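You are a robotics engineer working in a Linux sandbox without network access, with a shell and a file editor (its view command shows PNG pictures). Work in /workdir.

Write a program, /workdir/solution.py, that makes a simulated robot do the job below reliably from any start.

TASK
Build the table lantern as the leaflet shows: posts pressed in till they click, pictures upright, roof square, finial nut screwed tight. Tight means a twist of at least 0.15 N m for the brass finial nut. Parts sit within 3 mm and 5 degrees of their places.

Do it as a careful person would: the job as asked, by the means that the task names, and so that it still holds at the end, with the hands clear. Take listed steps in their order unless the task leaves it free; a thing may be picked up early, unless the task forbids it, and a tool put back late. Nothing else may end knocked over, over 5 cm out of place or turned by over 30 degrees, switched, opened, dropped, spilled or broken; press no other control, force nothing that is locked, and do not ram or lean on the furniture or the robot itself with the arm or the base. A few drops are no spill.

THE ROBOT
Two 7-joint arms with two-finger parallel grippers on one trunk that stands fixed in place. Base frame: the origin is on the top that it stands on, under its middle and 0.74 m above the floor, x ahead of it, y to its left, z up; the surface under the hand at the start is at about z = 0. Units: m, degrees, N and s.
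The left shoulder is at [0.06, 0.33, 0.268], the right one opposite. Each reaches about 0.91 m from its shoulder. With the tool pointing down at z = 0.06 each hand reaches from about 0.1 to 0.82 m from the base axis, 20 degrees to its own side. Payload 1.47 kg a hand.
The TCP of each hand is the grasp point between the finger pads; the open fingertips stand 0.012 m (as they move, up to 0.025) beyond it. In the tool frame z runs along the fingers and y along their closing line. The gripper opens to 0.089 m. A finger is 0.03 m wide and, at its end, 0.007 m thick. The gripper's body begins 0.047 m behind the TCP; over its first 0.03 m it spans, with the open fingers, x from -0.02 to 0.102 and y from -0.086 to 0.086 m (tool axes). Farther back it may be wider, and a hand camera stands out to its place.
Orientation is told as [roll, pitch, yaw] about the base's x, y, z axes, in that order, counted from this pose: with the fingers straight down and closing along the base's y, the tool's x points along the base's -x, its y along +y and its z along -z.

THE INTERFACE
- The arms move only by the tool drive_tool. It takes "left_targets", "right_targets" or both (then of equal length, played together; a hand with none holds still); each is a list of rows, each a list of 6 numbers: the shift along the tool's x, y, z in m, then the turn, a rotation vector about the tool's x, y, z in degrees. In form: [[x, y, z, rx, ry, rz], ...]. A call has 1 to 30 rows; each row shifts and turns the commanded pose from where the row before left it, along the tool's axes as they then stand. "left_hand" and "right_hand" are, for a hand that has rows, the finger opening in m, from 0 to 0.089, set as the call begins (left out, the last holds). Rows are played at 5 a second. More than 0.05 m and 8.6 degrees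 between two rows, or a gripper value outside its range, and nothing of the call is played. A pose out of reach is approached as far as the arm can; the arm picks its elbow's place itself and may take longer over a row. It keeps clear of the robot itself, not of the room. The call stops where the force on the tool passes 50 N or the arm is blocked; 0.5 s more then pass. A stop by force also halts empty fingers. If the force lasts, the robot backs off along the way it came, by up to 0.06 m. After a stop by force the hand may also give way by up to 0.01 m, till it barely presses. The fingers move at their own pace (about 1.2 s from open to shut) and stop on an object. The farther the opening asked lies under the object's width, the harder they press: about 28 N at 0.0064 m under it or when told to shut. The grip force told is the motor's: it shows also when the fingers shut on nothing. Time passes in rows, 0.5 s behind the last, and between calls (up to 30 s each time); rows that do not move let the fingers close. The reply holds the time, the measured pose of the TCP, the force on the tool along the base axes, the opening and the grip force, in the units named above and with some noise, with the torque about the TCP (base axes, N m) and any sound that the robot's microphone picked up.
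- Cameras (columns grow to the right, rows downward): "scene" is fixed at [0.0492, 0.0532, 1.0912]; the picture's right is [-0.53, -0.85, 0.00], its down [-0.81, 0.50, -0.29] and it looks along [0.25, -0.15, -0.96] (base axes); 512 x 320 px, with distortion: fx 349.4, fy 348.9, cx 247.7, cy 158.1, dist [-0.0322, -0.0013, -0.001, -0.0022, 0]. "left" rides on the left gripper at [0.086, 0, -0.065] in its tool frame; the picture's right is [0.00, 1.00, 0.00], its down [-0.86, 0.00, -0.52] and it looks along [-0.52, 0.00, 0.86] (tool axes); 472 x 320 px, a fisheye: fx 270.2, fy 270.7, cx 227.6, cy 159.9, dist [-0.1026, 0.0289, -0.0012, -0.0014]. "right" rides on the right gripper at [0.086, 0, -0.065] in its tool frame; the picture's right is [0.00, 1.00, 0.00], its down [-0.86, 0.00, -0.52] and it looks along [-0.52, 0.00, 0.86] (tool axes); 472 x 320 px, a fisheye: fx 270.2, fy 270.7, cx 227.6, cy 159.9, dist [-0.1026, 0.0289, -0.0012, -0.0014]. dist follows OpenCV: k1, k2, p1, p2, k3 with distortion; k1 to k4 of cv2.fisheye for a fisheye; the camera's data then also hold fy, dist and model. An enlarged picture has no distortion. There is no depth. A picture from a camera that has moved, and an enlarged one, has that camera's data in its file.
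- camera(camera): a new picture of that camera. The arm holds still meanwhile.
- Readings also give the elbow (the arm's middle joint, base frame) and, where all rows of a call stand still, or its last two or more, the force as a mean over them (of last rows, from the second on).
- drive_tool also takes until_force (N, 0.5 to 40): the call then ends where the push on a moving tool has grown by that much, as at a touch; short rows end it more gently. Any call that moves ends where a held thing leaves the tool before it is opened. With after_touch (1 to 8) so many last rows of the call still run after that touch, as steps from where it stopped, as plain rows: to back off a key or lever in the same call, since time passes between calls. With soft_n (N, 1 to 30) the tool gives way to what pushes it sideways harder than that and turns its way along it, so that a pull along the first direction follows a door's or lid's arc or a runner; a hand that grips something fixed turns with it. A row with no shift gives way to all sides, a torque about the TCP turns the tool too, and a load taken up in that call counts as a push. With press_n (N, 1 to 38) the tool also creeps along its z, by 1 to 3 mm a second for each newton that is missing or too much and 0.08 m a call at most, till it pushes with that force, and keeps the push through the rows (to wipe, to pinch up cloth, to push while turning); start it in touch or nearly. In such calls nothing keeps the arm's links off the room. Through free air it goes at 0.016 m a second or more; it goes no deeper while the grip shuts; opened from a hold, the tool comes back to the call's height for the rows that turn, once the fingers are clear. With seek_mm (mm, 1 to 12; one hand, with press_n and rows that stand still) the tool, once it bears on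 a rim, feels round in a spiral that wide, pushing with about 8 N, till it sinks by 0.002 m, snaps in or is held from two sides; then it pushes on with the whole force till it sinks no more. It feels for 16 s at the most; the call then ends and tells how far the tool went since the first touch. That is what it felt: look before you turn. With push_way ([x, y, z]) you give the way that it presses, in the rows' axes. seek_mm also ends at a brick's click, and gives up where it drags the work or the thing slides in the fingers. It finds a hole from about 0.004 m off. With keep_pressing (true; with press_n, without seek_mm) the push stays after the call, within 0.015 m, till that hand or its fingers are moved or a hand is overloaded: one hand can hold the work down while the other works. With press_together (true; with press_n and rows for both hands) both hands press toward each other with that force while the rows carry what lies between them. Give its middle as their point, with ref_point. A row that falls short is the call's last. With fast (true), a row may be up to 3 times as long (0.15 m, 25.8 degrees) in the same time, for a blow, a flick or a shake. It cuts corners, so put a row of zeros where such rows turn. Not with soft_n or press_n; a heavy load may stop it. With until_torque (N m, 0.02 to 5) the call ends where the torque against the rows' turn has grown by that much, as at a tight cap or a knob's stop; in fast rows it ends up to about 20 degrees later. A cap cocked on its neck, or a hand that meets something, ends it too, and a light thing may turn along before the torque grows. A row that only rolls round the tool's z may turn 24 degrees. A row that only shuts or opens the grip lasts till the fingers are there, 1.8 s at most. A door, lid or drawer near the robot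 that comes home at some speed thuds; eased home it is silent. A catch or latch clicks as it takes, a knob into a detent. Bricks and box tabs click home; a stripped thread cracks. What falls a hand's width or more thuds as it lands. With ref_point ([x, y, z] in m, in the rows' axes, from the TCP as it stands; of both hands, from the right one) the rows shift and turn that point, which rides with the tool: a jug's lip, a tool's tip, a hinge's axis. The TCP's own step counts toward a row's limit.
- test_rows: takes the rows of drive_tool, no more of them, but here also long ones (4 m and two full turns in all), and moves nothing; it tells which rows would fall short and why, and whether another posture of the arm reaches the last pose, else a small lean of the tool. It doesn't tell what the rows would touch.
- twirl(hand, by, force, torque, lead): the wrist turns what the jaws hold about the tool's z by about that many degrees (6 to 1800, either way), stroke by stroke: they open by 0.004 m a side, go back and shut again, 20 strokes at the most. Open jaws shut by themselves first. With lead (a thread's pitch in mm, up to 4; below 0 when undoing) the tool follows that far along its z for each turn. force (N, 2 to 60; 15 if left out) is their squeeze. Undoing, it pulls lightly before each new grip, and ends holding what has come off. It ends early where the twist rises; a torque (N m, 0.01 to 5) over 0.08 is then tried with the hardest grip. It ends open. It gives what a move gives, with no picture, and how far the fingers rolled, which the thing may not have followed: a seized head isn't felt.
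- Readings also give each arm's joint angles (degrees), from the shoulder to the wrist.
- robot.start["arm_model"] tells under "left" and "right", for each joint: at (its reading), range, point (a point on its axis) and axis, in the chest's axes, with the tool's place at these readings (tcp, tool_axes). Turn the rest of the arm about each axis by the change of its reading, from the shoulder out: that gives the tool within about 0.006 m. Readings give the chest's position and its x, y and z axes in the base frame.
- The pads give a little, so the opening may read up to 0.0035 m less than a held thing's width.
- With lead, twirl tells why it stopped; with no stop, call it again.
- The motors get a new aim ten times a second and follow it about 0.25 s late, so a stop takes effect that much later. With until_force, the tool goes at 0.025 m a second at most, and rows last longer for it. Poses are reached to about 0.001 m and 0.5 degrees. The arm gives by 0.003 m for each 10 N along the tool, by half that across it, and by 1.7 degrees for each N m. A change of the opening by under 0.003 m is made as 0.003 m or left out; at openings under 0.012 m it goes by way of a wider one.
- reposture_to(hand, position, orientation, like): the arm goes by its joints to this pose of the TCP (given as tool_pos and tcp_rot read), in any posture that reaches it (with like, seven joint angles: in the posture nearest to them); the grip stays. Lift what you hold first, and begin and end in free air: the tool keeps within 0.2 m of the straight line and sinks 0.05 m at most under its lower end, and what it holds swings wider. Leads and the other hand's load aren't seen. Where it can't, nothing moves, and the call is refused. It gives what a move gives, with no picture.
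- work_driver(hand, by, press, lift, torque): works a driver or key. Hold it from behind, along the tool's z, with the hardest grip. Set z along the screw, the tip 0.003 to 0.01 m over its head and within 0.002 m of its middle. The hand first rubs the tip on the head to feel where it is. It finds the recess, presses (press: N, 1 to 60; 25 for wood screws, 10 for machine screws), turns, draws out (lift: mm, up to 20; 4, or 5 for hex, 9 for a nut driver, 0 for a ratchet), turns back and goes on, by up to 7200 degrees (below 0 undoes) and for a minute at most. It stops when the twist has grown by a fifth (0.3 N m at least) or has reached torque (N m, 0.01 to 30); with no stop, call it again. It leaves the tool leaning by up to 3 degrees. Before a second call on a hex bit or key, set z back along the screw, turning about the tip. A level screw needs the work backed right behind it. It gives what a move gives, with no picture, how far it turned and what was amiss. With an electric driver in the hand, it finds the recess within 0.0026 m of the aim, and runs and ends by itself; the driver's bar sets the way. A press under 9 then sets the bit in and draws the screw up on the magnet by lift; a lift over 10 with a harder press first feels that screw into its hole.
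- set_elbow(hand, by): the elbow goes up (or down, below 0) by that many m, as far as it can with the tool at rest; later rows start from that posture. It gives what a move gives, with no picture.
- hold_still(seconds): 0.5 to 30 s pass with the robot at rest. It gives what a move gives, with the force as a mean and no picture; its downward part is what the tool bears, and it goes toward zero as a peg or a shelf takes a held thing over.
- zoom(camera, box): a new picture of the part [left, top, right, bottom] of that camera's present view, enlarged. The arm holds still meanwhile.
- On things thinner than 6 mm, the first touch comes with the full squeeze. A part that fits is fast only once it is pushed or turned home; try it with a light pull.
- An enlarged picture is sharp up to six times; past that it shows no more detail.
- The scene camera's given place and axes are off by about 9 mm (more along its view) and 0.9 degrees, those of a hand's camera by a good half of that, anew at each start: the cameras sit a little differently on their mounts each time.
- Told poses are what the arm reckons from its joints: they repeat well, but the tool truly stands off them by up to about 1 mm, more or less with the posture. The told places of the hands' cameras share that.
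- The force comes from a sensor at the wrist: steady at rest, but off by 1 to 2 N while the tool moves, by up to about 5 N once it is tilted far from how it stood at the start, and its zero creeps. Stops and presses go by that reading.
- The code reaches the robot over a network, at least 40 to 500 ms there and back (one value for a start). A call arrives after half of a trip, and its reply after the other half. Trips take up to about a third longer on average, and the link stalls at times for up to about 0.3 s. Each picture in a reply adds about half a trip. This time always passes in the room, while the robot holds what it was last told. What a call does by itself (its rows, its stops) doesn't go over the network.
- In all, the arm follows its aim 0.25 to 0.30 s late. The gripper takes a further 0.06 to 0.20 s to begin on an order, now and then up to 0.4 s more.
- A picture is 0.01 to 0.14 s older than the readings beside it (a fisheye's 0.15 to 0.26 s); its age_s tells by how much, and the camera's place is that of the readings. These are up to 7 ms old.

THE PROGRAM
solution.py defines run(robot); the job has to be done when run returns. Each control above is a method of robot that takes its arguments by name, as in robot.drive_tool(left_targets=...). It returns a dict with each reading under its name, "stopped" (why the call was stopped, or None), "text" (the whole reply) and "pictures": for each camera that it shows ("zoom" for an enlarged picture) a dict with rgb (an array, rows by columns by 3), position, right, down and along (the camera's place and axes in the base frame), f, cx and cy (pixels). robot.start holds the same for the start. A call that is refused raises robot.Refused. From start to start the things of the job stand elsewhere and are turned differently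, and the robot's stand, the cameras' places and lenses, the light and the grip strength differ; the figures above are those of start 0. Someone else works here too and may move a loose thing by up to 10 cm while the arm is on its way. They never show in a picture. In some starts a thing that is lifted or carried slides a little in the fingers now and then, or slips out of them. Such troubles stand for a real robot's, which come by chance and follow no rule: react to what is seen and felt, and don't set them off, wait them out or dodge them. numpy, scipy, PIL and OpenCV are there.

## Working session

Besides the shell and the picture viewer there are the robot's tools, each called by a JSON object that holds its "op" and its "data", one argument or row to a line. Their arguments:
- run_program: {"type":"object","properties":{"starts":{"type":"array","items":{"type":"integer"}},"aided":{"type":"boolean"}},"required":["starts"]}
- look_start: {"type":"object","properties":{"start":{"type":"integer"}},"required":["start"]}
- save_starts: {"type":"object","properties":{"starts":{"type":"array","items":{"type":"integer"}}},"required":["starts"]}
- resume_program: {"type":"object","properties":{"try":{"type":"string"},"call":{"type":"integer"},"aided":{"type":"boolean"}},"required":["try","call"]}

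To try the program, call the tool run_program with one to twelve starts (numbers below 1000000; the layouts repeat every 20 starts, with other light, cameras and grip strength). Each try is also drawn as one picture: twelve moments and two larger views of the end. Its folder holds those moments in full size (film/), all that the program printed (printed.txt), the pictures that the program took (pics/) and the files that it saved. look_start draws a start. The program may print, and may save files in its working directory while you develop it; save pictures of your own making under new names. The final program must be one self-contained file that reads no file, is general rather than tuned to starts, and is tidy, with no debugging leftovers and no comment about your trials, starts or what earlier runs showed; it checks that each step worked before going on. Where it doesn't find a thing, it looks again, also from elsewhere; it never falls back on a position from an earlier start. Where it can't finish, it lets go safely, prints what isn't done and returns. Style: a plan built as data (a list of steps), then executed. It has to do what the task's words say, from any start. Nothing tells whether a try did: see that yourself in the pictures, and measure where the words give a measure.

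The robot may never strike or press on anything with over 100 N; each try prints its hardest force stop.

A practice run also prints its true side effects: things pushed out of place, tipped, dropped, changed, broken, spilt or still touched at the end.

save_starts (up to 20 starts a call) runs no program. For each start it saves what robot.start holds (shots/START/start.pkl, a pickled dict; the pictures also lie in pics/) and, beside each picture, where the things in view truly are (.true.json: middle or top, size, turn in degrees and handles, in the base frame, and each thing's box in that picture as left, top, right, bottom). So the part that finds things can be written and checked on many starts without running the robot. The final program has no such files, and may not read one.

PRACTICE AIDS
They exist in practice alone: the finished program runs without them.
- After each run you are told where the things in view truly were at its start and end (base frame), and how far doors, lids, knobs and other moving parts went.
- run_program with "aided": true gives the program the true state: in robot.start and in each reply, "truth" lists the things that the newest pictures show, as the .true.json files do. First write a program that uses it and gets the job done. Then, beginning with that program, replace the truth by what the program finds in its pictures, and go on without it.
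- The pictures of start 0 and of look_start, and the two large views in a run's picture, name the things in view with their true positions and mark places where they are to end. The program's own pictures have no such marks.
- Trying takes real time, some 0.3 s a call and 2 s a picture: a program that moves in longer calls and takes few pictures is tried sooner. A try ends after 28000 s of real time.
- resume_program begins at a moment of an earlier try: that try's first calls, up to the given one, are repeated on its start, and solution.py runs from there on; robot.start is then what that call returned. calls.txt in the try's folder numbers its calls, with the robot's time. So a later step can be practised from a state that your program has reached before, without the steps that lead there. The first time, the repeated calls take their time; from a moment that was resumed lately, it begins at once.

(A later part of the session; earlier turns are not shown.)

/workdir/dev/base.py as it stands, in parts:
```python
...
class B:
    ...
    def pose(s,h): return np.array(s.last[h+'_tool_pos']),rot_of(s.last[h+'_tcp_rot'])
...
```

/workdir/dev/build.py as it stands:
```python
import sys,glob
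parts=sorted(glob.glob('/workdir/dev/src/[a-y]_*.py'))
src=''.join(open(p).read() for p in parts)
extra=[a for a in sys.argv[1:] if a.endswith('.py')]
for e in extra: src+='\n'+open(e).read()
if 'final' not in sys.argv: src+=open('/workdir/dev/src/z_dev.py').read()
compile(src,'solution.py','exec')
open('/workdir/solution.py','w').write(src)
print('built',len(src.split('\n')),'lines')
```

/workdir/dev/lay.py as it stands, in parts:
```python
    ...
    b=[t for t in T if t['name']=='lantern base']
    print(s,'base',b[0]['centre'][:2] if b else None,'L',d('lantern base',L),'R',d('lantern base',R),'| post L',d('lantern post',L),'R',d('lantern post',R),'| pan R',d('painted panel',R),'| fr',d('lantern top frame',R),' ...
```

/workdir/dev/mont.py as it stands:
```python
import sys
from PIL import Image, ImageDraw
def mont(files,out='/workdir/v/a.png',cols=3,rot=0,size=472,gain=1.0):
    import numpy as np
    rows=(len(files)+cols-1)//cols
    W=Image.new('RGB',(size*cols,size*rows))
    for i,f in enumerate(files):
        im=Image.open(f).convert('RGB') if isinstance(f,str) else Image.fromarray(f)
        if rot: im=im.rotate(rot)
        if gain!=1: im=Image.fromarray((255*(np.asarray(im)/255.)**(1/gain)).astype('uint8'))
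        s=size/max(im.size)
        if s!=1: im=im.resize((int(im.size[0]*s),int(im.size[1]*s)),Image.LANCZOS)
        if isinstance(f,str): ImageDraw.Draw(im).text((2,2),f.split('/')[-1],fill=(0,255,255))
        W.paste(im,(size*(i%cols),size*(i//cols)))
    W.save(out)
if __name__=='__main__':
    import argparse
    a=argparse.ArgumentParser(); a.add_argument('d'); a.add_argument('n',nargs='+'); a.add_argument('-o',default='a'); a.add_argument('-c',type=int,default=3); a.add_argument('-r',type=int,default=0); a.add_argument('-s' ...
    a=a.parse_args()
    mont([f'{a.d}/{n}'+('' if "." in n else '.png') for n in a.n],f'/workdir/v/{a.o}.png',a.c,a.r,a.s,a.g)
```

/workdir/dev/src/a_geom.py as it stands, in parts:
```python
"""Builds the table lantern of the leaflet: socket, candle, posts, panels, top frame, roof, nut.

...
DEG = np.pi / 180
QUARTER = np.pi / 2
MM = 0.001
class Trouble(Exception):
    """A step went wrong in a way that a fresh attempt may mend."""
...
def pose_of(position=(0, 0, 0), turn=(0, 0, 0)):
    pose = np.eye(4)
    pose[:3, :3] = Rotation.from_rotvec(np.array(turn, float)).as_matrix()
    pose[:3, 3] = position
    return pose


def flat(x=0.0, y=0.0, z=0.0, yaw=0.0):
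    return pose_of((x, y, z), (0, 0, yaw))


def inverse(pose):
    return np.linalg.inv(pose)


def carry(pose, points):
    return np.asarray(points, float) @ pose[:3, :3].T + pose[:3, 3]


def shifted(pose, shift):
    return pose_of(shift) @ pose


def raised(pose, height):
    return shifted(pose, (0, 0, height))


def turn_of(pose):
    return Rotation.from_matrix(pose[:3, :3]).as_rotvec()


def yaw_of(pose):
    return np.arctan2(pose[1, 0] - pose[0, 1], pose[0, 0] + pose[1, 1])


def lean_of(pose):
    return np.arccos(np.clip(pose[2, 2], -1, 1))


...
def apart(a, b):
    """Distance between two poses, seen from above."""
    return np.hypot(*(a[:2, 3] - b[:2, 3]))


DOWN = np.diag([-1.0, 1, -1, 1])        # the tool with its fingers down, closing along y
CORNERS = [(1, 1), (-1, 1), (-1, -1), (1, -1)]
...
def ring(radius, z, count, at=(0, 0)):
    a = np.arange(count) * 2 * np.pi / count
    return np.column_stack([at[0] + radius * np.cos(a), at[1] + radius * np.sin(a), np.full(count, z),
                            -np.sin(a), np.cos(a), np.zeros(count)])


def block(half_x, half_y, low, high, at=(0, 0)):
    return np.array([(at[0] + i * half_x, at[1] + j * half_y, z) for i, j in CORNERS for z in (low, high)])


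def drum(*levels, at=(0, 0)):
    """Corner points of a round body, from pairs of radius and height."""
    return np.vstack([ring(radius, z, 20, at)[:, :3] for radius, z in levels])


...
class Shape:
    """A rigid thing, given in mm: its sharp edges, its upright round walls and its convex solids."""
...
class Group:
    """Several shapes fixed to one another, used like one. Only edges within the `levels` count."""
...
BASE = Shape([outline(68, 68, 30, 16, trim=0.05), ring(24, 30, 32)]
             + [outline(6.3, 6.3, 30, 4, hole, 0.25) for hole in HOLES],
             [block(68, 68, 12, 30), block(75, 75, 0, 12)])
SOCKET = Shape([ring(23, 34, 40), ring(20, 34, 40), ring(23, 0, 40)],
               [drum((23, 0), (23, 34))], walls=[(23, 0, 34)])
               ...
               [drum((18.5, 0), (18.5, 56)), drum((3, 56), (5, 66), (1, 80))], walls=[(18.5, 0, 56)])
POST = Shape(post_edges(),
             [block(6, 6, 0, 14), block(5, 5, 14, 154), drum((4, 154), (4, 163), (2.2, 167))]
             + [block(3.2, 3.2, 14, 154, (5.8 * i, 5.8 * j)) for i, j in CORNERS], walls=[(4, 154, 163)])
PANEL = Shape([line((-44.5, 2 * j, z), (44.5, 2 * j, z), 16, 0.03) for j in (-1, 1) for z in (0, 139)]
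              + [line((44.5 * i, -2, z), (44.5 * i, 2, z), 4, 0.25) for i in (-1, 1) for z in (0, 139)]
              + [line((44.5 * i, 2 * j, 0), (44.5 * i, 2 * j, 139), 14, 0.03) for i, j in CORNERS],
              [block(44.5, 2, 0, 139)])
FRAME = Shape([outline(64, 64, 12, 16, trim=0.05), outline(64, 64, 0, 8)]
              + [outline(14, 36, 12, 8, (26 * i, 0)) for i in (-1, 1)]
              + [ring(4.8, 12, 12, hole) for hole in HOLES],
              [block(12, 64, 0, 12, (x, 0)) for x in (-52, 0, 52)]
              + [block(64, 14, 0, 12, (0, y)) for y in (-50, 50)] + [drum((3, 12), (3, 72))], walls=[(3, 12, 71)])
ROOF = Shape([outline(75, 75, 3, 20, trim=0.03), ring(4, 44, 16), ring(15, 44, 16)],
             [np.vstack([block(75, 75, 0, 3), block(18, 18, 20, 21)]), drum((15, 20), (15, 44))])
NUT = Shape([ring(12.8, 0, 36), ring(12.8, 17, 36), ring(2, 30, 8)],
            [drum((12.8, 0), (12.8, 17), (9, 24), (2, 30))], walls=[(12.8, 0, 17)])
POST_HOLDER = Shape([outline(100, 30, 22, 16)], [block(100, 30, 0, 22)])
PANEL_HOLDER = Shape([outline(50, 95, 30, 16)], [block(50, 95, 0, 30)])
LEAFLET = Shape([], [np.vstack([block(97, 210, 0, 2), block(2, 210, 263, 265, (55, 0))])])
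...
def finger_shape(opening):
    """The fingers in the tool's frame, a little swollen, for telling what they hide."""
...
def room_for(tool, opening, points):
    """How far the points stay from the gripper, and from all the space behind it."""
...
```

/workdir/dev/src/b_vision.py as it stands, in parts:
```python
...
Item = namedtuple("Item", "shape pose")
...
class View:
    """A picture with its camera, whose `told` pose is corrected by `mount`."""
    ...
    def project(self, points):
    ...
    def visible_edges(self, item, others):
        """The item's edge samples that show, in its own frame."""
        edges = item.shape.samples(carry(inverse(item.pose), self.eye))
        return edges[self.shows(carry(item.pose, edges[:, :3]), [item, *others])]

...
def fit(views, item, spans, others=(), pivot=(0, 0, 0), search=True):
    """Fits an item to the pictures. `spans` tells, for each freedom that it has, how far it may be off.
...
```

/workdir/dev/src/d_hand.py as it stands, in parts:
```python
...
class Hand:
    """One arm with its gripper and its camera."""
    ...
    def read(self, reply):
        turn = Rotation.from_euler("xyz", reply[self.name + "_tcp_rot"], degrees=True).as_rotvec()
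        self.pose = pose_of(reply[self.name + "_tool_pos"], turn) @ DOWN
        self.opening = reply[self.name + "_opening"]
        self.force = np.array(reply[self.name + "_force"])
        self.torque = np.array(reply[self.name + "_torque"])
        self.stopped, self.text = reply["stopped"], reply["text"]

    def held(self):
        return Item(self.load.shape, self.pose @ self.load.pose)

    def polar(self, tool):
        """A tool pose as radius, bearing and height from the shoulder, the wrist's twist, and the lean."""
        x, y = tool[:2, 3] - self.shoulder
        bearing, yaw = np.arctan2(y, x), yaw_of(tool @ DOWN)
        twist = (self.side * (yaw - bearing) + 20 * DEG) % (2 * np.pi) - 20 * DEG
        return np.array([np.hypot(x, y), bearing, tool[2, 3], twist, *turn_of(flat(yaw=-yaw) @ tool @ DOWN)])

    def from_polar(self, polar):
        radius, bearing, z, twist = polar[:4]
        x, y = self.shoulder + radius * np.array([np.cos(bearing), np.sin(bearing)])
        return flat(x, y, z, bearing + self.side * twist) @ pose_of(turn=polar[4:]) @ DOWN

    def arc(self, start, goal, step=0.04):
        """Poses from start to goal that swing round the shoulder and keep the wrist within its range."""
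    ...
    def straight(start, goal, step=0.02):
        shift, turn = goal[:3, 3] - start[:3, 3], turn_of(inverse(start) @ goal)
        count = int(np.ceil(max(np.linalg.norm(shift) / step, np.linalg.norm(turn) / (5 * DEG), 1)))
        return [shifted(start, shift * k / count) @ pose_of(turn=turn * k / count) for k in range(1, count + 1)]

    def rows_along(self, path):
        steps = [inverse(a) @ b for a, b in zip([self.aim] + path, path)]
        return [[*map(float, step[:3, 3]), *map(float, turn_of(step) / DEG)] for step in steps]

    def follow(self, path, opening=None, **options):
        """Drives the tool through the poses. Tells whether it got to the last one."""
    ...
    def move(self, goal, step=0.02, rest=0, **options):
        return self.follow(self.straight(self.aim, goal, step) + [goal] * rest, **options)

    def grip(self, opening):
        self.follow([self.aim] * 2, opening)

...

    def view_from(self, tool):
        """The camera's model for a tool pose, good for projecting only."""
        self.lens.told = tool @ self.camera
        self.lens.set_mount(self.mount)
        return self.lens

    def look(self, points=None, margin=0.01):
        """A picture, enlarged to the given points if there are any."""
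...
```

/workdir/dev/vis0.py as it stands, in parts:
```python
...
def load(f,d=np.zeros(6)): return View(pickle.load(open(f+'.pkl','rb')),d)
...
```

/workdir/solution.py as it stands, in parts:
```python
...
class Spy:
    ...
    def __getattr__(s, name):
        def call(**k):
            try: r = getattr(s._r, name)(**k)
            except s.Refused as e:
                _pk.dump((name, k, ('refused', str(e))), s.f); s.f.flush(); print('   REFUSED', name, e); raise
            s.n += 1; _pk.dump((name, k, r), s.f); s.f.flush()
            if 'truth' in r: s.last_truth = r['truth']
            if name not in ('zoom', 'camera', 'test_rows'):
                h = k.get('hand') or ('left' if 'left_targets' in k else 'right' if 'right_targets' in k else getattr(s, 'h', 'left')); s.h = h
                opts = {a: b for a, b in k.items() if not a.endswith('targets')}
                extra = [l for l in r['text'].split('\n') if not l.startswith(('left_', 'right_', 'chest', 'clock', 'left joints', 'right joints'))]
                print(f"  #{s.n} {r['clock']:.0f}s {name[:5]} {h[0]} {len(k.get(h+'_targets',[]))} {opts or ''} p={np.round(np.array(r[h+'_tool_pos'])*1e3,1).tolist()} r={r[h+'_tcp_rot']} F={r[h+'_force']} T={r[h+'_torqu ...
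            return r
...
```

View /workdir/v/a.png

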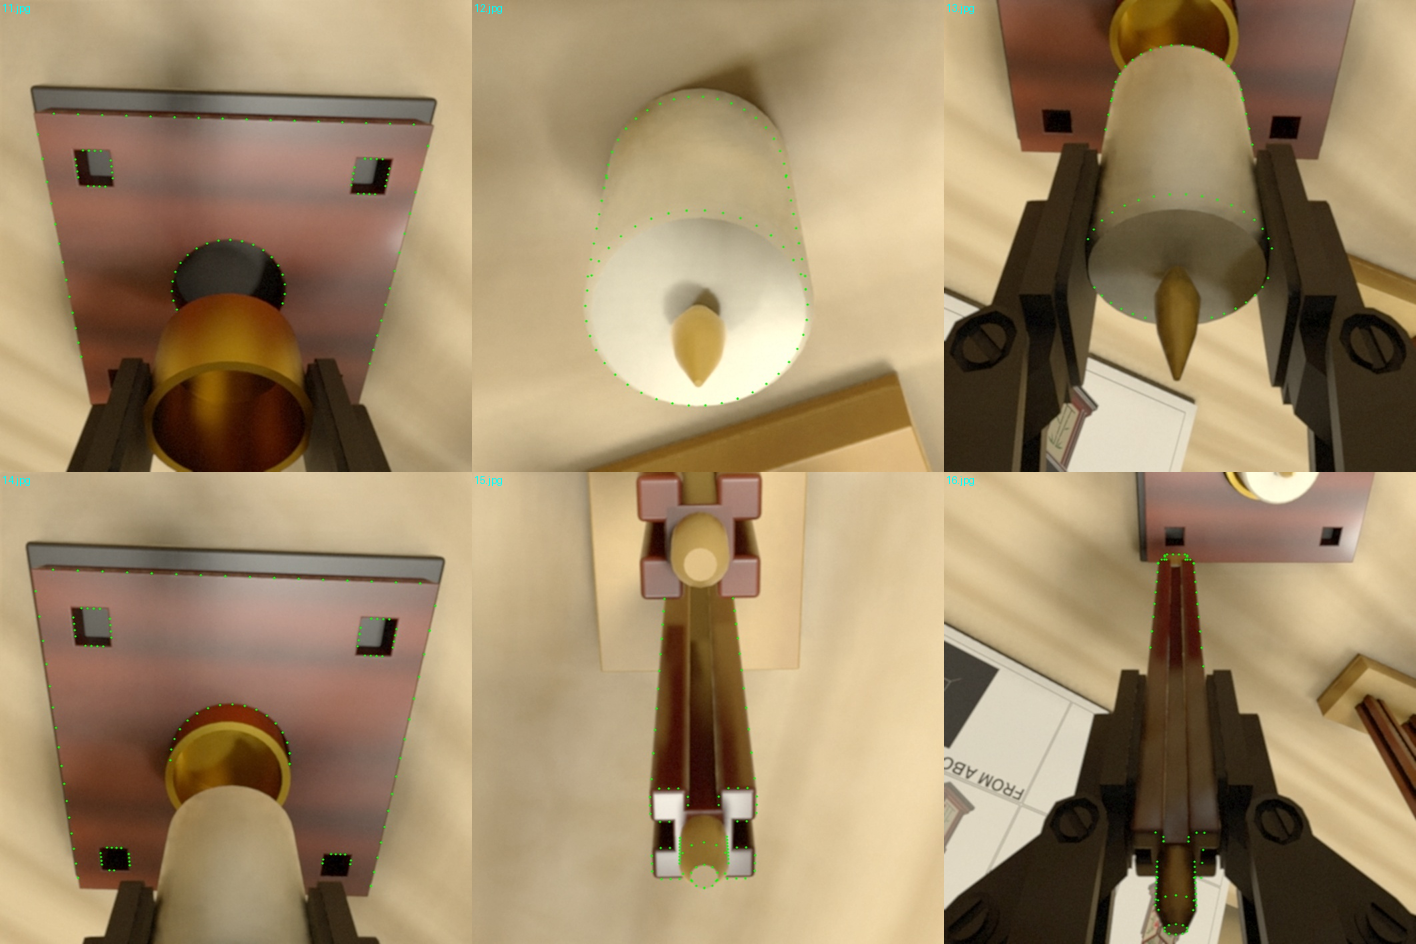

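```bash
cd /workdir && cat > dev/off.py <<'EOF'
"""offline helpers: load the current source and logs"""
import glob,pickle,sys,json,os
sys.path.insert(0,'/workdir/dev')
exec(''.join(open(p).read() for p in sorted(glob.glob('/workdir/dev/src/[a-y]_*.py'))))
from mont import mont
def overlay(view, item, others=(), col=(0, 255, 0), im=None, k=1.5):
    if im is None: im = cv2.resize((255 * (view.rgb / 255.) ** 0.7).astype('uint8'), None, fx=k, fy=k, interpolation=cv2.INTER_CUBIC)
    e = view.visible_edges(item, others)
    for u in view.project(carry(item.pose, e[:, :3])):
        cv2.circle(im, tuple(int(round((c * k + (k-1)/2) * 16)) for c in u), 18, col, -1, cv2.LINE_AA, 4)
    return im
def show(p): return f"[{p[0,3]*1e3:.1f} {p[1,3]*1e3:.1f} {p[2,3]*1e3:.1f} | {np.round(turn_of(flat(yaw=-yaw_of(p))@p)[:2]/DEG,2)} yaw {yaw_of(p)/DEG:.2f}]"
def log(run):
    f=open(f'/workdir/runs/{run}/log.pkl','rb'); out=[]
    while True:
        try: r=pickle.load(f)
        except EOFError: return out
        if not isinstance(r[2],tuple): out.append(r)
class Fake:
    def __init__(s,start): s.start=start
def view_of(L,n,name,mount):
    h=Hand(Fake(L[0][2]),name); h.mount=np.array(mount)
    k=n-1
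    while name+'_tool_pos' not in L[k][2] or L[k][0] in('zoom','camera'): k-=1
    h.read(L[k][2]); p=list(L[n][2]['pictures'].values())[0]
    return View(p,h.pose@h.camera,h.mount,[Item(finger_shape(h.opening),h.pose)]),h
EOF
grep -n "CANDLE\|SOCKET\|CAL" runs/008_start0/printed.txt | cut -c1-200; python3 - <<'EOF'
exec(open('/workdir/dev/off.py').read())
L=log('008_start0'); st=pickle.load(open('/workdir/dev/state0.pkl','rb')); m=st['hands']['left'][0]
ns=[i for i,l in enumerate(L) if l[0]=='zoom']; print(ns)
v,h=view_of(L,ns[11],'left',m)
for H in (58,59,60,61,62):
  for r in (17,17.5,18):
    S=Shape([ring(r,H,40),ring(18.2,0.5,40)],[drum((18.5,0),(18.5,H-1.5),(r,H)),drum((3,H),(4.5,H+8),(1,80))],walls=[(18.5,0,H-2)])
    f=fit([v],Item(S,flat(.489,.114)),{0:.004,1:.004}); print(H,r,show(f.pose),round(f.score,2))
EOF
```

```text
10:CAL right [ 2.43  4.8  -9.22] [0.36 0.   0.47] [309.3 -114.9 0.0 | [0. 0.] yaw -52.77] 0.5839631014125506
20:CAL left [-2.3  -0.84 -2.36] [ 0.49 -0.12 -0.15] [311.5 -114.8 0.0 | [0. 0.] yaw -52.25] 0.546004316969313
23:    fit9 SOCKET pic21 [500.3 -36.3 0.0 | [0. 0.] yaw 4.00] d=[ 2.3 -0.5  0. ] [ 0.  0. -0.] score 0.68 n 115
29:    fit10 SOCKET pic26 [311.1 -115.8 71.5 | [-0.15 -0.17] yaw 53.30] d=[-1.1 -0.3  1.3] [0. 0. 0.] score 0.83 n 96
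39:    fit12 CANDLE pic35 [486.8 116.3 0.0 | [0. 0.] yaw -23.00] d=[-2.   1.6  0. ] [ 0.  0. -0.] score 0.42 n 76
46:    fit13 CANDLE pic41 [309.2 -116.8 91.4 | [-0.02  0.1 ] yaw -153.40] d=[3.1 1.1 4.1] [-0. -0.  0.] score 0.63 n 57
[3, 5, 7, 9, 12, 14, 16, 18, 21, 26, 27, 35, 41, 42, 49, 55, 56, 63, 65, 71, 72, 79, 81, 87, 88, 95, 97, 103, 104, 111]
58 17 [486.7 115.4 0.0 | [0. 0.] yaw 0.00] 0.42
58 17.5 [487.1 116.0 0.0 | [0. 0.] yaw 0.00] 0.62
58 18 [487.7 115.4 0.0 | [0. 0.] yaw 0.00] 0.43
59 17 [487.3 115.4 0.0 | [0. 0.] yaw 0.00] 0.4
59 17.5 [487.8 115.4 0.0 | [0. 0.] yaw 0.00] 0.46
59 18 [488.4 115.4 0.0 | [0. 0.] yaw 0.00] 0.51
60 17 [488.0 115.5 0.0 | [0. 0.] yaw 0.00] 0.49
60 17.5 [488.5 115.4 0.0 | [0. 0.] yaw 0.00] 0.6
60 18 [489.0 115.4 0.0 | [0. 0.] yaw 0.00] 0.55
61 17 [488.7 115.5 0.0 | [0. 0.] yaw 0.00] 0.77
61 17.5 [489.1 115.4 0.0 | [0. 0.] yaw 0.00] 0.54
61 18 [489.7 115.3 0.0 | [0. 0.] yaw 0.00] 0.55
62 17 [489.2 115.5 0.0 | [0. 0.] yaw 0.00] 0.82
62 17.5 [489.8 115.4 0.0 | [0. 0.] yaw 0.00] 0.38
62 18 [490.4 115.2 0.0 | [0. 0.] yaw 0.00] 0.51
```

```bash
cd /workdir && python3 - <<'EOF'
exec(open('/workdir/dev/off.py').read())
L=log('008_start0'); st=pickle.load(open('/workdir/dev/state0.pkl','rb')); m=st['hands']['left'][0]
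v,h=view_of(L,35,'left',m); v2,h2=view_of(L,41,'left',m)
ims=[]
for H in (61,62,63):
  for r in (16.5,17):
    S=Shape([ring(r,H,40),ring(18.4,0.3,40)],[drum((18.5,0),(18.5,H-2),(r,H)),drum((3,H),(4.5,H+6),(1,80))],walls=[(18.5,0,H-2)])
    f=fit([v],Item(S,flat(.489,.114)),{0:.004,1:.004}); 
    g=fit([v2],Item(S,flat(.311,-.115,.088)),{0:.004,1:.004,2:.004},pivot=(0,0,.04)); print(H,r,show(f.pose),round(f.score,2),show(inverse(h2.pose@DOWN)@g.pose),round(g.score,2))
    if H==62: ims+=[overlay(v,Item(S,f.pose)),overlay(v2,Item(S,g.pose))]
v3,h3=view_of(L,21,'left',m); f=fit([v3],Item(SOCKET,flat(.5,-.036)),{0:.004,1:.004}); ims.append(overlay(v3,Item(SOCKET,f.pose)))
v3,h3=view_of(L,26,'left',m); f=fit([v3],Item(SOCKET,flat(.311,-.115,.071)),{0:.004,1:.004,2:.004}); ims.append(overlay(v3,Item(SOCKET,f.pose)))
mont(ims,cols=3)
EOF
```

```text
61 16.5 [488.2 115.3 0.0 | [0. 0.] yaw 0.00] 0.48 [-3.7 -0.4 -59.0 | [-0.06  0.08] yaw -39.60] 0.65
61 17 [488.6 115.5 0.0 | [0. 0.] yaw 0.00] 0.76 [-1.8 -0.6 -60.5 | [-0.06  0.08] yaw -39.60] 0.75
62 16.5 [488.5 115.4 0.0 | [0. 0.] yaw 0.00] 0.53 [-4.2 -0.6 -59.6 | [-0.06  0.08] yaw -39.60] 0.74
62 17 [489.2 115.5 0.0 | [0. 0.] yaw 0.00] 0.69 [-1.8 -0.6 -61.5 | [-0.06  0.08] yaw -39.60] 0.69
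63 16.5 [488.9 115.4 0.0 | [0. 0.] yaw 0.00] 0.44 [-4.3 -0.6 -60.5 | [-0.06  0.08] yaw -39.60] 0.67
63 17 [489.9 115.5 0.0 | [0. 0.] yaw 0.00] 0.52 [-1.8 -0.6 -62.5 | [-0.06  0.08] yaw -39.60] 0.68
```

View /workdir/v/a.png

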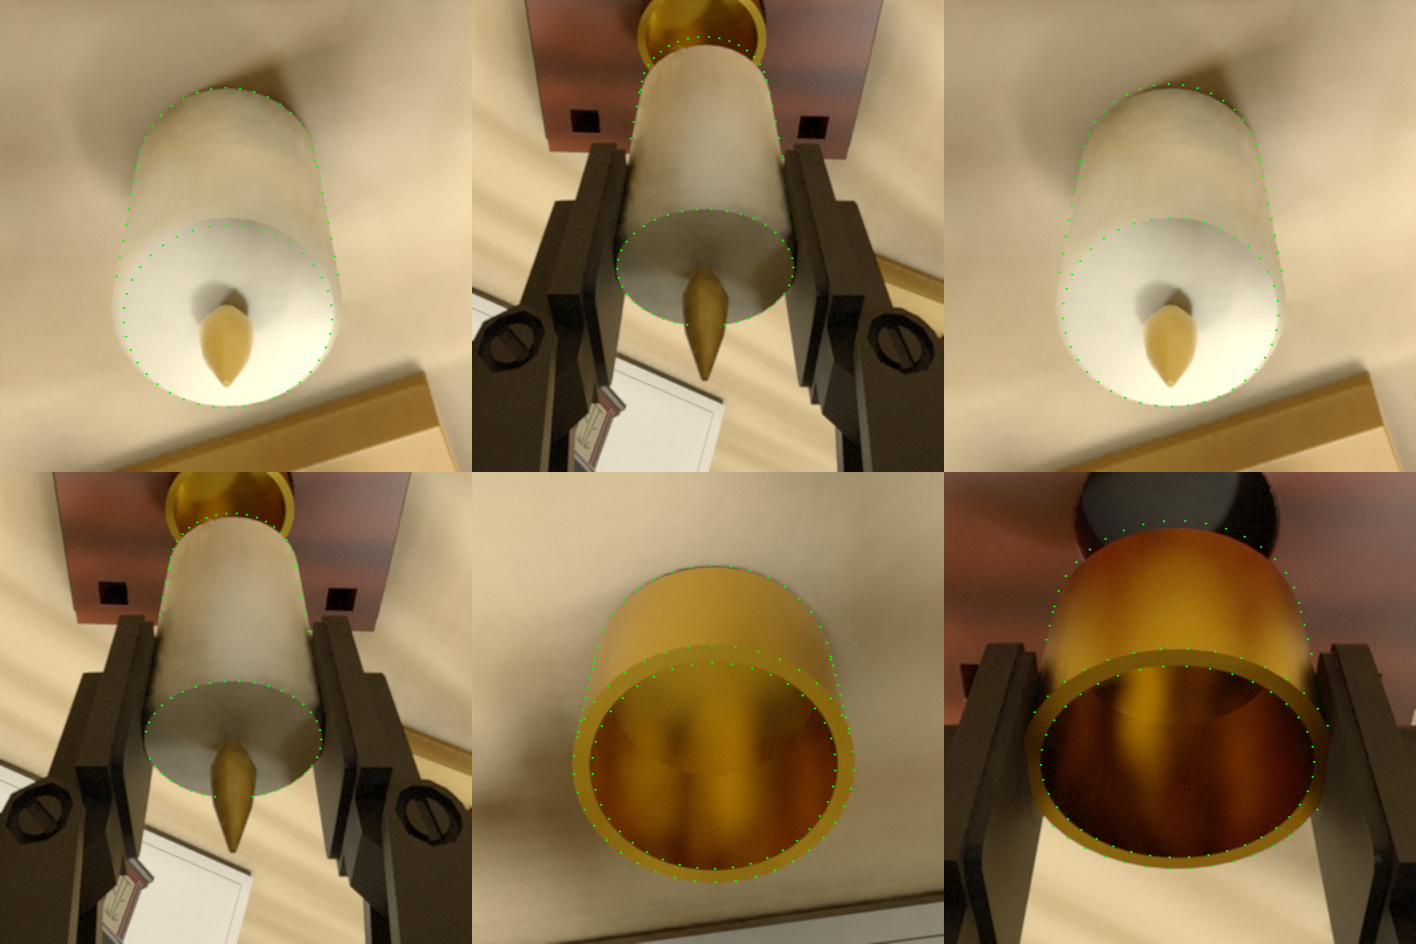

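```bash
cd /workdir && python3 - <<'EOF'
p='dev/src/a_geom.py'; s=open(p).read()
a=s.index('SOCKET = Shape'); b=s.index('POST = Shape')
s=s[:a]+'''SOCKET = Shape([ring(23, 34, 40), ring(20, 34, 40), ring(23, 1.5, 40)],
               [drum((23, 1.5), (23, 34), (22, 0))], walls=[(23, 2, 34)])
CANDLE = Shape([ring(17.2, 61, 40), ring(18.5, 1.5, 40)],
               [drum((17.5, 0), (18.5, 1.5), (18.5, 58), (17.2, 61)), drum((2, 61), (4, 68), (0.5, 80))],
               walls=[(18.5, 2, 58)])
'''+s[b:]
open(p,'w').write(s)

p='dev/src/d_hand.py'; s=open(p).read()
s=s.replace('''    def grip(self, opening):''','''    def depth(self):
        """How far the fingers and what they hold reach below the TCP."""
        return max(0.0255, carry(self.load.pose, self.load.shape.points)[:, 2].max() if self.load else 0)

    def route(self, goal, floor):
        """Poses that lead to the goal: up, across with everything above the height `floor`, and down."""
        height = floor + self.depth()
        up, over = (raised(pose, max(0, height - pose[2, 3])) for pose in (self.aim, goal))
        rise = self.straight(self.aim, up, 0.03) if up[2, 3] > self.aim[2, 3] + 2 * MM else []
        return rise + self.arc(up, over) + self.straight(over, goal, 0.03)

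    def reaches(self, path):
        """Whether the arm can follow the path."""
        path = path[::-1][::max(1, len(path) // 8)][::-1]
        return "fall short" not in self.robot.test_rows(**{self.name + "_targets": self.rows_along(path)})["text"]

    def grip(self, opening):''')
s=s.replace('''    def view_from(self, tool):''','''    def eyeing(self, point, distance, twist, pitch=0.0, off_axis=10 * DEG):
        """A tool pose from which the camera sees the point, `off_axis` away from the fingers."""
        bearing = np.arctan2(*(point[:2] - self.shoulder)[::-1])
        tool = flat(yaw=bearing + self.side * twist) @ pose_of(turn=(0, pitch, 0)) @ DOWN
        sight = carry(tool @ self.camera, distance * np.array([0, -np.sin(off_axis), np.cos(off_axis)]))
        return shifted(tool, point - sight)

    def view_from(self, tool):''')
open(p,'w').write(s)
EOF
cat > dev/src/e_job.py <<'EOF'
# ---------------------------------------------------------------- the job

# width: between the fingers; grip: height of the TCP on the part; gap: opening for the approach;
# period: the turn after which the part is the same; grip_yaws: the turns at which it can be taken
Kind = namedtuple("Kind", "name shape width grip gap period grip_yaws")
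ANY_YAW = np.arange(24) * 15 * DEG
KINDS = {kind.name: kind for kind in [
    Kind("socket", SOCKET, 0.046, 0.0405, 0.070, 15 * DEG, ANY_YAW),
    Kind("candle", CANDLE, 0.037, 0.060, 0.060, 15 * DEG, ANY_YAW),
    Kind("post", POST, 0.018, 0.134, 0.040, QUARTER, ANY_YAW[::6]),
    Kind("panel", PANEL, 0.004, 0.127, 0.024, np.pi, ANY_YAW[::12]),
    Kind("frame", FRAME, 0.006, 0.045, 0.030, QUARTER, ANY_YAW[::6]),
    Kind("roof", ROOF, 0.030, 0.052, 0.055, QUARTER, ANY_YAW[::6]),
    Kind("nut", NUT, 0.026, 0.028, 0.050, 15 * DEG, ANY_YAW),
]}

# seat: the part's place on the base; entry: how far above its seat it first meets the lantern
Step = namedtuple("Step", "name kind seat entry fasten")


class Job:
    """The two hands, and what is known of the table and of the lantern."""

    def __init__(self, robot):
        self.robot = robot
        self.hands = [Hand(robot, "left"), Hand(robot, "right")]
        self.loose = []                 # Items on the table
        self.base = None                # pose of the lantern's base
        self.built = []                 # Items on the base, in its frame

    def lantern(self, levels=(-1, 1)):
        return Item(Group([Item(BASE, np.eye(4)), *self.built], levels), self.base)

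    def things(self, but=None):
        return [item for item in self.loose if item is not but] + ([] if self.base is None else [self.lantern()])

    def obstacles(self, near, but=None):
        points = np.vstack([carry(pose, shape.skin) for shape, pose in self.things(but)] + [near[:3, 3] - [0, 0, 1]])
        return points[np.hypot(*(points[:, :2] - near[:2, 3]).T) < 0.15]

    def floor(self):
        """The height above which a hand may travel."""
        return max(0.183, self.lantern().shape.top) + 0.03

    # ------------------------------------------------------------ getting about

    def travel(self, hand, goal, opening=None):
        for other in self.hands:
            if other is not hand:
                self.park(other)
        if not hand.follow(hand.route(goal, self.floor()) + [goal] * 2, opening):
            raise Trouble(f"the {hand.name} hand did not get where it was sent")

    def park(self, hand):
        twist = np.clip(hand.polar(hand.aim)[3], 60 * DEG, 200 * DEG)
        goal = hand.from_polar([0.33, hand.side * 50 * DEG, 0.33, twist, 0, 0, 0])
        if apart(hand.pose, goal) > 0.03:
            hand.follow(hand.route(goal, self.floor()))

    def calibrate(self, hand):
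        """Finds how the hand's camera sits, from views of the base from several sides."""
        views, poses = [], []
        for twist, distance, pitch in [(50, 0.40, 0), (110, 0.3, 0), (170, 0.29, 20), (230, 0.29, 0)]:
            self.travel(hand, hand.eyeing(carry(self.base, (0, 0, 0.03)), distance, twist * DEG, pitch * DEG))
            view = hand.look(carry(self.base, BASE.points), 0.015)
            found = fit([view], self.lantern(), {0: 0.015, 1: 0.015, 2: 0.01, 5: 4 * DEG}, self.loose, (0, 0, 0.03))
            views.append(view)
            poses.append(found.pose)
        hand.mount, self.base, misfit = calibrate(views, poses)
        print("CAL", hand.name, np.round(hand.mount[:3] * 1e3, 2), np.round(hand.mount[3:] / DEG, 2), show(self.base), misfit)

    # ------------------------------------------------------------ taking a part

    def awkwardness(self, hand, tool, opening, obstacles):
        """The cost of a tool pose, from its nearness to things and from the turn of the wrist."""
        twist = hand.polar(tool)[3]
        if not 25 * DEG < twist < 335 * DEG:
            return np.inf
        room = room_for(tool, opening, obstacles)
        return (abs(twist - hand.polar(hand.aim)[3]) + abs(twist - 150 * DEG)) * MM + max(0, 0.012 - room) * (1 if room else 3)

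    def grasps(self, kind, item):
        """Hands and tool poses for taking the item, the best first."""
        obstacles, ranked = self.obstacles(item.pose, item), []
        for hand in self.hands:
            near, far = sorted(np.hypot(*(pose[:2, 3] - hand.shoulder)) for pose in (item.pose, self.base))
            stretch = 0.05 * far + max(0, far - 0.55) + max(0, 0.17 - near) + 0.01 * apart(hand.pose, self.base)
            for yaw in kind.grip_yaws:
                tool = item.pose @ flat(z=kind.grip, yaw=yaw) @ DOWN
                ranked.append((stretch + self.awkwardness(hand, tool, kind.gap, obstacles), hand, tool))
        return [entry for entry in sorted(ranked, key=lambda entry: entry[0]) if np.isfinite(entry[0])]

    def choose(self, kind):
        """The part to take next, with the hand and the tool pose for it."""
        options = [(*grasp, item) for item in self.loose if item.shape is kind.shape for grasp in self.grasps(kind, item)]
        for _, hand, tool, item in sorted(options, key=lambda option: option[0])[:12]:
            for other in self.hands:
                if other is not hand:
                    self.park(other)
            if hand.reaches(hand.route(tool, self.floor())):
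                return item, hand, tool
        raise Trouble(f"no {kind.name} is within reach")

    def take(self, kind):
        item, hand, tool = self.choose(kind)
        grasp = inverse(item.pose) @ tool
        clear = kind.shape.top - kind.grip + 0.035
        self.travel(hand, raised(tool, clear + 0.04), kind.gap)
        spans = {0: 0.012, 1: 0.012}
        spans.update({5: 6 * DEG} if kind.period > 45 * DEG else {})
        spans.update({3: 3 * DEG} if kind.shape is PANEL else {})
        view = hand.look(carry(item.pose, kind.shape.points), 0.015)
        found = fit([view], item, spans, self.things(item), (0, 0, min(kind.shape.top, kind.grip + 0.02)))
        if found.score < 0.4:
            raise Trouble(f"the {kind.name} is not where it was")
        tool = found.pose @ grasp
        hand.move(tool @ flat(z=-clear))
        if not hand.move(tool, until_force=6):
            raise Trouble(f"the fingers met something on the way to the {kind.name}")
        hand.grip(0)
        if abs(hand.opening - kind.width + 1.5 * MM) > 3.5 * MM:
            raise Trouble(f"the fingers did not close on the {kind.name}")
        x, _, z = carry(inverse(hand.pose) @ found.pose, (0, 0, kind.grip))
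        hand.load = Item(kind.shape, pose_of((x, 0, z)) @ inverse(grasp))
        print("    load offset", np.round(carry(inverse(hand.pose) @ found.pose, (0, 0, kind.grip)) * 1e3, 1))
        self.loose = [other for other in self.loose if other is not item]
        hand.move(hand.aim @ flat(z=-0.03), 0.008)
        return hand

    # ------------------------------------------------------------ putting it in

    def choose_seat(self, hand, step):
        """Of the part's equal turns on its seat, the one that suits the hand best."""
        obstacles = self.obstacles(self.base @ step.seat)
        seats = [step.seat @ flat(yaw=yaw) for yaw in np.arange(0, 359 * DEG, step.kind.period)]
        return min(seats, key=lambda seat: self.awkwardness(
            hand, raised(self.base @ seat @ inverse(hand.load.pose), -0.008), step.kind.gap, obstacles))

    def check_load(self, hand, kind):
        """Measures how the part sits in the fingers."""
        if hand.opening < kind.width - 3.8 * MM:
            raise Trouble(f"the {kind.name} slipped out of the fingers")
        view = hand.look(carry(hand.held().pose, kind.shape.points), 0.012)
        grasp = inverse(hand.load.pose)
        yaw = yaw_of(grasp @ DOWN)
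        body = Group([Item(kind.shape, flat(yaw=-yaw))])
        spans = {0: 2 * MM, 1: 1.5 * MM, 2: 0.015}
        spans.update({4: 1.5 * DEG} if kind.shape in (POST, PANEL) else {})
        spans.update({5: 3 * DEG} if kind.shape in (FRAME, ROOF) else {})
        start = hand.held().pose @ flat(z=-0.008, yaw=yaw)
        found = fit([view], Item(body, start), spans, (), (0, 0, kind.grip))
        seen = inverse(hand.pose) @ found.pose @ flat(yaw=-yaw)
        print("    in hand: foot moved", np.round((seen[:3, 3] - hand.load.pose[:3, 3]) * 1e3, 1), np.round(turn_of(seen @ grasp) / DEG, 1))
        if found.score > 0.4:
            if kind.shape in (POST, PANEL) and lean_of(grasp @ seen) < 2 * DEG:
                seen[:3, :3] = hand.load.pose[:3, :3]
            hand.load = Item(kind.shape, seen)

    def check_lantern(self, hand, level):
        """Measures where the lantern stands, by its edges at about the given height."""
        lantern = self.lantern((level - 0.02, level + 0.02))
        corners = carry(self.base, block(0.068, 0.068, level, level))
        view = hand.look(corners, 0.005)
        others = self.loose + ([hand.held()] if hand.load else [])
        found = fit([view], lantern, {0: 5 * MM, 1: 5 * MM, 5: 2 * DEG}, others, (0, 0, level))
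        if found.score < 0.4:
            raise Trouble("the lantern is not where it was")
        self.base = found.pose

    def put(self, hand, step):
        kind, seat = step.kind, self.choose_seat(hand, step)
        level = step.seat[2, 3] + step.entry
        hover = raised(self.base @ seat @ inverse(hand.load.pose), step.entry + 0.035)
        self.travel(hand, hover @ flat(x=-LOOK_BACK.get(kind.name, 0)))
        self.check_load(hand, kind)
        self.check_lantern(hand, level)
        goal = self.base @ seat @ inverse(hand.load.pose)
        if kind.name in LOOK_BACK:
            hand.move(raised(goal, step.entry + 0.03))
        hand.move(raised(goal, step.entry + 0.005), 0.01)
        self.report(hand, seat, "above")
        hand.move(raised(goal, -0.004), 0.004, until_force=4)
        self.report(hand, seat, "touch")
        return seat

    def gap(self, hand, seat):
        """How far the held part is above its seat."""
        return hand.held().pose[2, 3] - seat[2, 3]

    def report(self, hand, seat, what):
        print("   ", what, show(inverse(self.base @ seat) @ hand.held().pose))

    def let_go(self, hand, step, seat):
        hand.grip(step.kind.gap)
        hand.load = None
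        self.built.append(Item(step.kind.shape, seat))
        hand.move(raised(hand.aim, step.kind.shape.top - step.kind.grip + 0.08), 0.025, rest=2)
        item = Item(step.kind.shape, self.base @ seat)
        view = hand.look(carry(item.pose, item.shape.points), 0.01)
        others = [Item(BASE, self.base)] + [Item(shape, self.base @ pose) for shape, pose in self.built[:-1]]
        spans = {0: 4 * MM, 1: 4 * MM, 2: 4 * MM}
        spans.update({5: 5 * DEG} if step.kind.period > 45 * DEG else {})
        fit([view], item, spans, others, (0, 0, item.shape.top))


LOOK_BACK = {"frame": 0.05, "roof": 0.08}


def place(job, hand, step, seat):
    for attempt in range(3):
        if job.gap(hand, seat) < 4 * MM:
            return
        hand.follow([hand.aim] * 3, press_n=6)
        job.report(hand, seat, "nudged")
        if job.gap(hand, seat) > step.entry - 0.016:
            if job.gap(hand, seat) > 4 * MM:
                hand.follow([hand.aim] * 5, press_n=10, seek_mm=4)
                job.report(hand, seat, "sought")
        if job.gap(hand, seat) > 4 * MM:
            hand.move(raised(hand.pose, -job.gap(hand, seat) - 0.004), 0.004, until_force=6)
            job.report(hand, seat, "lowered")


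def click(job, hand, step, seat):
    place(job, hand, step, seat)
    hand.follow([hand.aim] * 8, press_n=30)
    job.report(hand, seat, "pressed")
    hand.move(raised(hand.pose, 0.008), 0.004)
    job.report(hand, seat, "eased")


PLAN = [
    Step("socket", KINDS["socket"], flat(z=0.014), 0.016, place),
    Step("candle", KINDS["candle"], flat(z=0.018), 0.030, place),
    *[Step(f"post {k + 1}", KINDS["post"], flat(0.05 * i, 0.05 * j, 0.016), 0.014, click)
      for k, (i, j) in enumerate(CORNERS)],
    *[Step(f"panel {k + 1}", KINDS["panel"], flat(yaw=k * QUARTER) @ flat(0, 0.05, 0.030), 0.153, place)
      for k in range(4)],
    Step("top frame", KINDS["frame"], flat(z=0.170), 0.013, place),
    Step("roof", KINDS["roof"], flat(z=0.182), 0.060, place),
    Step("finial nut", KINDS["nut"], flat(z=0.226), 0.016, place),
]


EOF
cat > dev/src/z_dev.py <<'EOF'


# ================================================================ DEV ONLY
import pickle as _pk, os as _os, time as _time
_fit, _n = fit, [0]
def overlay(view, item, others=(), col=(0, 255, 0), im=None):
    if im is None: im = cv2.resize((255 * (view.rgb / 255.) ** 0.7).astype('uint8'), None, fx=1.5, fy=1.5, interpolation=cv2.INTER_CUBIC)
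    e = view.visible_edges(item, others)
    for u in view.project(carry(item.pose, e[:, :3])):
        cv2.circle(im, tuple(int(round((c * 1.5 + .25) * 16)) for c in u), 18, col, -1, cv2.LINE_AA, 4)
    return im
def shape_name(s):
    if isinstance(s, Group): return '+'.join(dict.fromkeys(shape_name(i.shape)[:4] for i in s.items))
    return next((k for k, v in globals().items() if v is s), '?')
def show(p): return f"[{p[0,3]*1e3:.1f} {p[1,3]*1e3:.1f} {p[2,3]*1e3:.1f} | {np.round(turn_of(flat(yaw=-yaw_of(p))@p)[:2]/DEG,1)} yaw {yaw_of(p)/DEG:.1f}]"
SAVE_FITS = True
def fit(views, item, spans, others=(), pivot=(0, 0, 0), search=True):
    r = _fit(views, item, spans, others, pivot, search)
    if SAVE_FITS and getattr(views[0], 'tag', None) is not None:
        tag = views[0].tag; _n[0] += 1
        d = inverse(item.pose) @ r.pose; piv = np.array(pivot, float)
        print(f"    fit {tag} {shape_name(item.shape)} {show(r.pose)} d={np.round((carry(d,piv)-piv)*1e3,1)} {np.round(turn_of(d)/DEG,1)} score {r.score:.2f} n {r.count}")
        _os.makedirs('fits', exist_ok=True)
        name = f'fits/{tag}.jpg'
        if _os.path.exists(name): name = f'fits/{tag}_{_n[0]}.jpg'
        cv2.imwrite(name, overlay(views[0], Item(item.shape, r.pose), others)[..., ::-1])
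    return r
_look = Hand.look
def _look2(self, *a, **k):
    v = _look(self, *a, **k); v.tag = self.robot.n; return v
Hand.look = _look2
class Spy:
    def __init__(s, robot):
        s._r = robot; s.start = robot.start; s.Refused = robot.Refused; s.n = 0; s.truth = {}
        s.f = open('log.pkl', 'wb'); _pk.dump(('start', {}, robot.start), s.f)
    def __getattr__(s, name):
        def call(**k):
            try: r = getattr(s._r, name)(**k)
            except s.Refused as e:
                _pk.dump((name, k, ('refused', str(e))), s.f); s.f.flush(); print('   REFUSED', name, e); raise
            s.n += 1; _pk.dump((name, k, r), s.f); s.f.flush()
            if 'truth' in r: s.last_truth = r['truth']
            if name == 'test_rows' and 'every row' not in r['text']: print(f'  #{s.n} test:', r['text'][:260])
            if name not in ('zoom', 'camera', 'test_rows'):
                h = k.get('hand') or ('left' if 'left_targets' in k else 'right' if 'right_targets' in k else getattr(s, 'h', 'left')); s.h = h
                opts = ' '.join(f'{a}={round(b,4) if isinstance(b,float) else b}' for a, b in k.items() if not a.endswith('targets') and a != 'hand')
                extra = ' / '.join(l for l in r['text'].split('\n') if not l.startswith(('left_', 'right_', 'chest', 'clock', 'left joints', 'right joints')))
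                extra = extra.replace("the force on the tool changed by as much as was asked", "FORCE").replace("; the commanded pose now lies on the row's line, as far along as the tool got", "")
                print(f"  #{s.n} {r['clock']:.0f}s {name[:5]} {h[0]}{len(k.get(h+'_targets',[]))} {opts} p={np.round(np.array(r[h+'_tool_pos'])*1e3,1).tolist()} r={r[h+'_tcp_rot']} F={r[h+'_force']} T={r[h+'_torque']} o={r[h+'_opening']*1e3:.1f} g={r[h+'_gripper_force']} {extra}".replace(', ', ','))
            return r
        return call
def _dump(items): return [(shape_name(s), p) for s, p in items]
def _undump(items): return [Item(globals()[s], p) for s, p in items]
def save_job(job, name, **more):
    _os.makedirs('states', exist_ok=True)
    _pk.dump(dict(n=job.robot.n, base=job.base, loose=_dump(job.loose), built=_dump(job.built), more=more,
                  hands=[dict(mount=h.mount, aim=h.aim, trust=h.trust, camera=h.camera, load=h.load and _dump([h.load])) for h in job.hands]), open(f'states/{name}.pkl', 'wb'))
    print(f'=== state {name} at call {job.robot.n}')
def load_job(robot, path, start):
    st = _pk.load(open(path, 'rb')); now = robot.start
    robot.start = _pk.load(open(f'/workdir/shots/{start % 20}/start.pkl', 'rb')) if isinstance(start, int) else _pk.load(open(start, 'rb'))[2]
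    job = Job(robot); job.base, job.loose, job.built = st['base'], _undump(st['loose']), _undump(st['built']); robot.n = st['n']
    for h, d in zip(job.hands, st['hands']):
        h.read(now); h.mount, h.aim, h.trust, h.camera, h.load = d['mount'], d['aim'], d['trust'], d['camera'], d['load'] and _undump(d['load'])[0]
    return job, st['more']
_run = run
def run(robot):
    t = _time.process_time()
    try: _run(Spy(robot))
    finally:
        print('cpu', round(_time.process_time() - t))
EOF
cat > dev/truth.py <<'EOF'
NAMES={'lantern base':BASE,'brass candle socket':SOCKET,'battery candle':CANDLE,'lantern post':POST,'painted panel':PANEL,'lantern top frame':FRAME,'lantern roof':ROOF,'brass finial nut':NUT,'post holder':POST_HOLDER,'panel holder':PANEL_HOLDER,'leaflet':LEAFLET}
import json,glob
def truth_items(start=0):
    out={}
    for f in glob.glob(f'/workdir/shots/{start%20}/pics/*.true.json'):
      for t in json.load(open(f))['things']:
        out[t['name'],tuple(t['centre'])]=Item(NAMES[t['name']],flat(*t['centre'][:2],t['foot_top_z'][0],(t['yaw']+90*(t['name']=='leaflet'))*DEG))
    return list(out.values())
EOF
cat > dev/m2.py <<'EOF'
def run(robot):
    job=Job(robot); T=truth_items(0)
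    job.base=next(i.pose for i in T if i.shape is BASE); job.loose=[i for i in T if i.shape is not BASE]
    for h in job.hands[::-1]: job.calibrate(h)
    save_job(job,'cal')
    for k,step in enumerate(PLAN[:-1]):
        print('STEP',step.name)
        h=job.take(step.kind); seat=job.put(h,step); step.fasten(job,h,step,seat); job.let_go(h,step,seat)
        save_job(job,f's{k}')
EOF
python3 dev/build.py dev/truth.py dev/m2.py
```

```text
built 909 lines
```

```bash
cd /workdir && python3 - <<'EOF'
p='dev/src/e_job.py'; s=open(p).read()
s=s.replace("self.lantern((level - 0.02, level + 0.02))","self.lantern((min(level, 0.185) - 0.02, level + 0.02))")
s=s.replace("block(0.068, 0.068, level, level)","block(0.068, 0.068, min(level, 0.185), level)")
open(p,'w').write(s)
EOF
python3 dev/build.py dev/truth.py dev/m2.py && python3 - <<'EOF'
import time
exec(open('/workdir/dev/off.py').read()); exec(open('/workdir/dev/truth.py').read())
t=time.time()
for n,s in NAMES.items(): print(n,len(s.skin),round(time.time()-t,1))
job=Job(Fake(pickle.load(open('/workdir/shots/0/start.pkl','rb')))); T=truth_items(0)
job.base=next(i.pose for i in T if i.shape is BASE); job.loose=[i for i in T if i.shape is not BASE]
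for k in KINDS.values():
    for it in job.loose:
        if it.shape is k.shape:
            g=job.grasps(k,it); print(k.name,[(round(c,4),h.name,round(h.polar(tl)[3]/DEG),round(room_for(tl,k.gap,job.obstacles(it.pose,it)),3)) for c,h,tl in g[:3]],round(time.time()-t,1))
EOF
```

```text
built 909 lines
lantern base 5918 0.0
brass candle socket 730 0.0
battery candle 742 0.0
lantern post 1333 0.1
painted panel 1812 0.1
lantern top frame 3080 0.1
lantern roof 3620 0.1
brass finial nut 192 0.1
post holder 2112 0.1
panel holder 3548 0.1
leaflet 22734 0.2
socket [(np.float64(0.0302), 'right', 30, np.float64(0.045)), (np.float64(0.0302), 'right', 120, np.float64(0.014)), (np.float64(0.0302), 'right', 75, np.float64(0.017))] 0.2
candle [(np.float64(0.0319), 'left', 199, np.float64(0.017)), (np.float64(0.0324), 'left', 214, np.float64(0.016)), (np.float64(0.033), 'left', 229, np.float64(0.016))] 0.3
post [(np.float64(0.0302), 'left', 117, np.float64(0.013)), (np.float64(0.0353), 'left', 297, np.float64(0.013)), (np.float64(0.0664), 'left', 27, np.float64(0.0))] 0.3
post [(np.float64(0.0302), 'left', 124, np.float64(0.013)), (np.float64(0.0356), 'left', 304, np.float64(0.013)), (np.float64(0.0662), 'left', 34, np.float64(0.0))] 0.3
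post [(np.float64(0.0302), 'left', 130, np.float64(0.013)), (np.float64(0.0358), 'left', 310, np.float64(0.013)), (np.float64(0.0614), 'right', 134, np.float64(0.013))] 0.3
post [(np.float64(0.0302), 'left', 136, np.float64(0.013)), (np.float64(0.0311), 'right', 131, np.float64(0.013)), (np.float64(0.036), 'left', 316, np.float64(0.013))] 0.4
panel [(np.float64(0.0215), 'right', 100, np.float64(0.011)), (np.float64(0.026), 'right', 280, np.float64(0.011)), (np.float64(0.1523), 'left', 161, np.float64(0.011))] 0.4
panel [(np.float64(0.0215), 'right', 98, np.float64(0.011)), (np.float64(0.026), 'right', 278, np.float64(0.011)), (np.float64(0.1683), 'left', 157, np.float64(0.011))] 0.4
panel [(np.float64(0.0215), 'right', 97, np.float64(0.011)), (np.float64(0.0259), 'right', 277, np.float64(0.011)), (np.float64(0.1895), 'left', 154, np.float64(0.011))] 0.4
panel [(np.float64(0.0219), 'right', 96, np.float64(0.011)), (np.float64(0.0263), 'right', 276, np.float64(0.011)), (np.float64(0.2125), 'left', 150, np.float64(0.011))] 0.4
frame [(np.float64(0.0203), 'right', 121, np.float64(0.089)), (np.float64(0.0203), 'right', 31, np.float64(0.073)), (np.float64(0.0224), 'right', 211, np.float64(0.106))] 0.4
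roof [(np.float64(0.0262), 'right', 81, np.float64(1.031)), (np.float64(0.027), 'right', 171, np.float64(1.031)), (np.float64(0.0301), 'right', 261, np.float64(1.031))] 0.5
nut [(np.float64(0.0302), 'left', 35, np.float64(1.006)), (np.float64(0.0302), 'left', 50, np.float64(1.006)), (np.float64(0.0302), 'left', 65, np.float64(1.006))] 0.5
```

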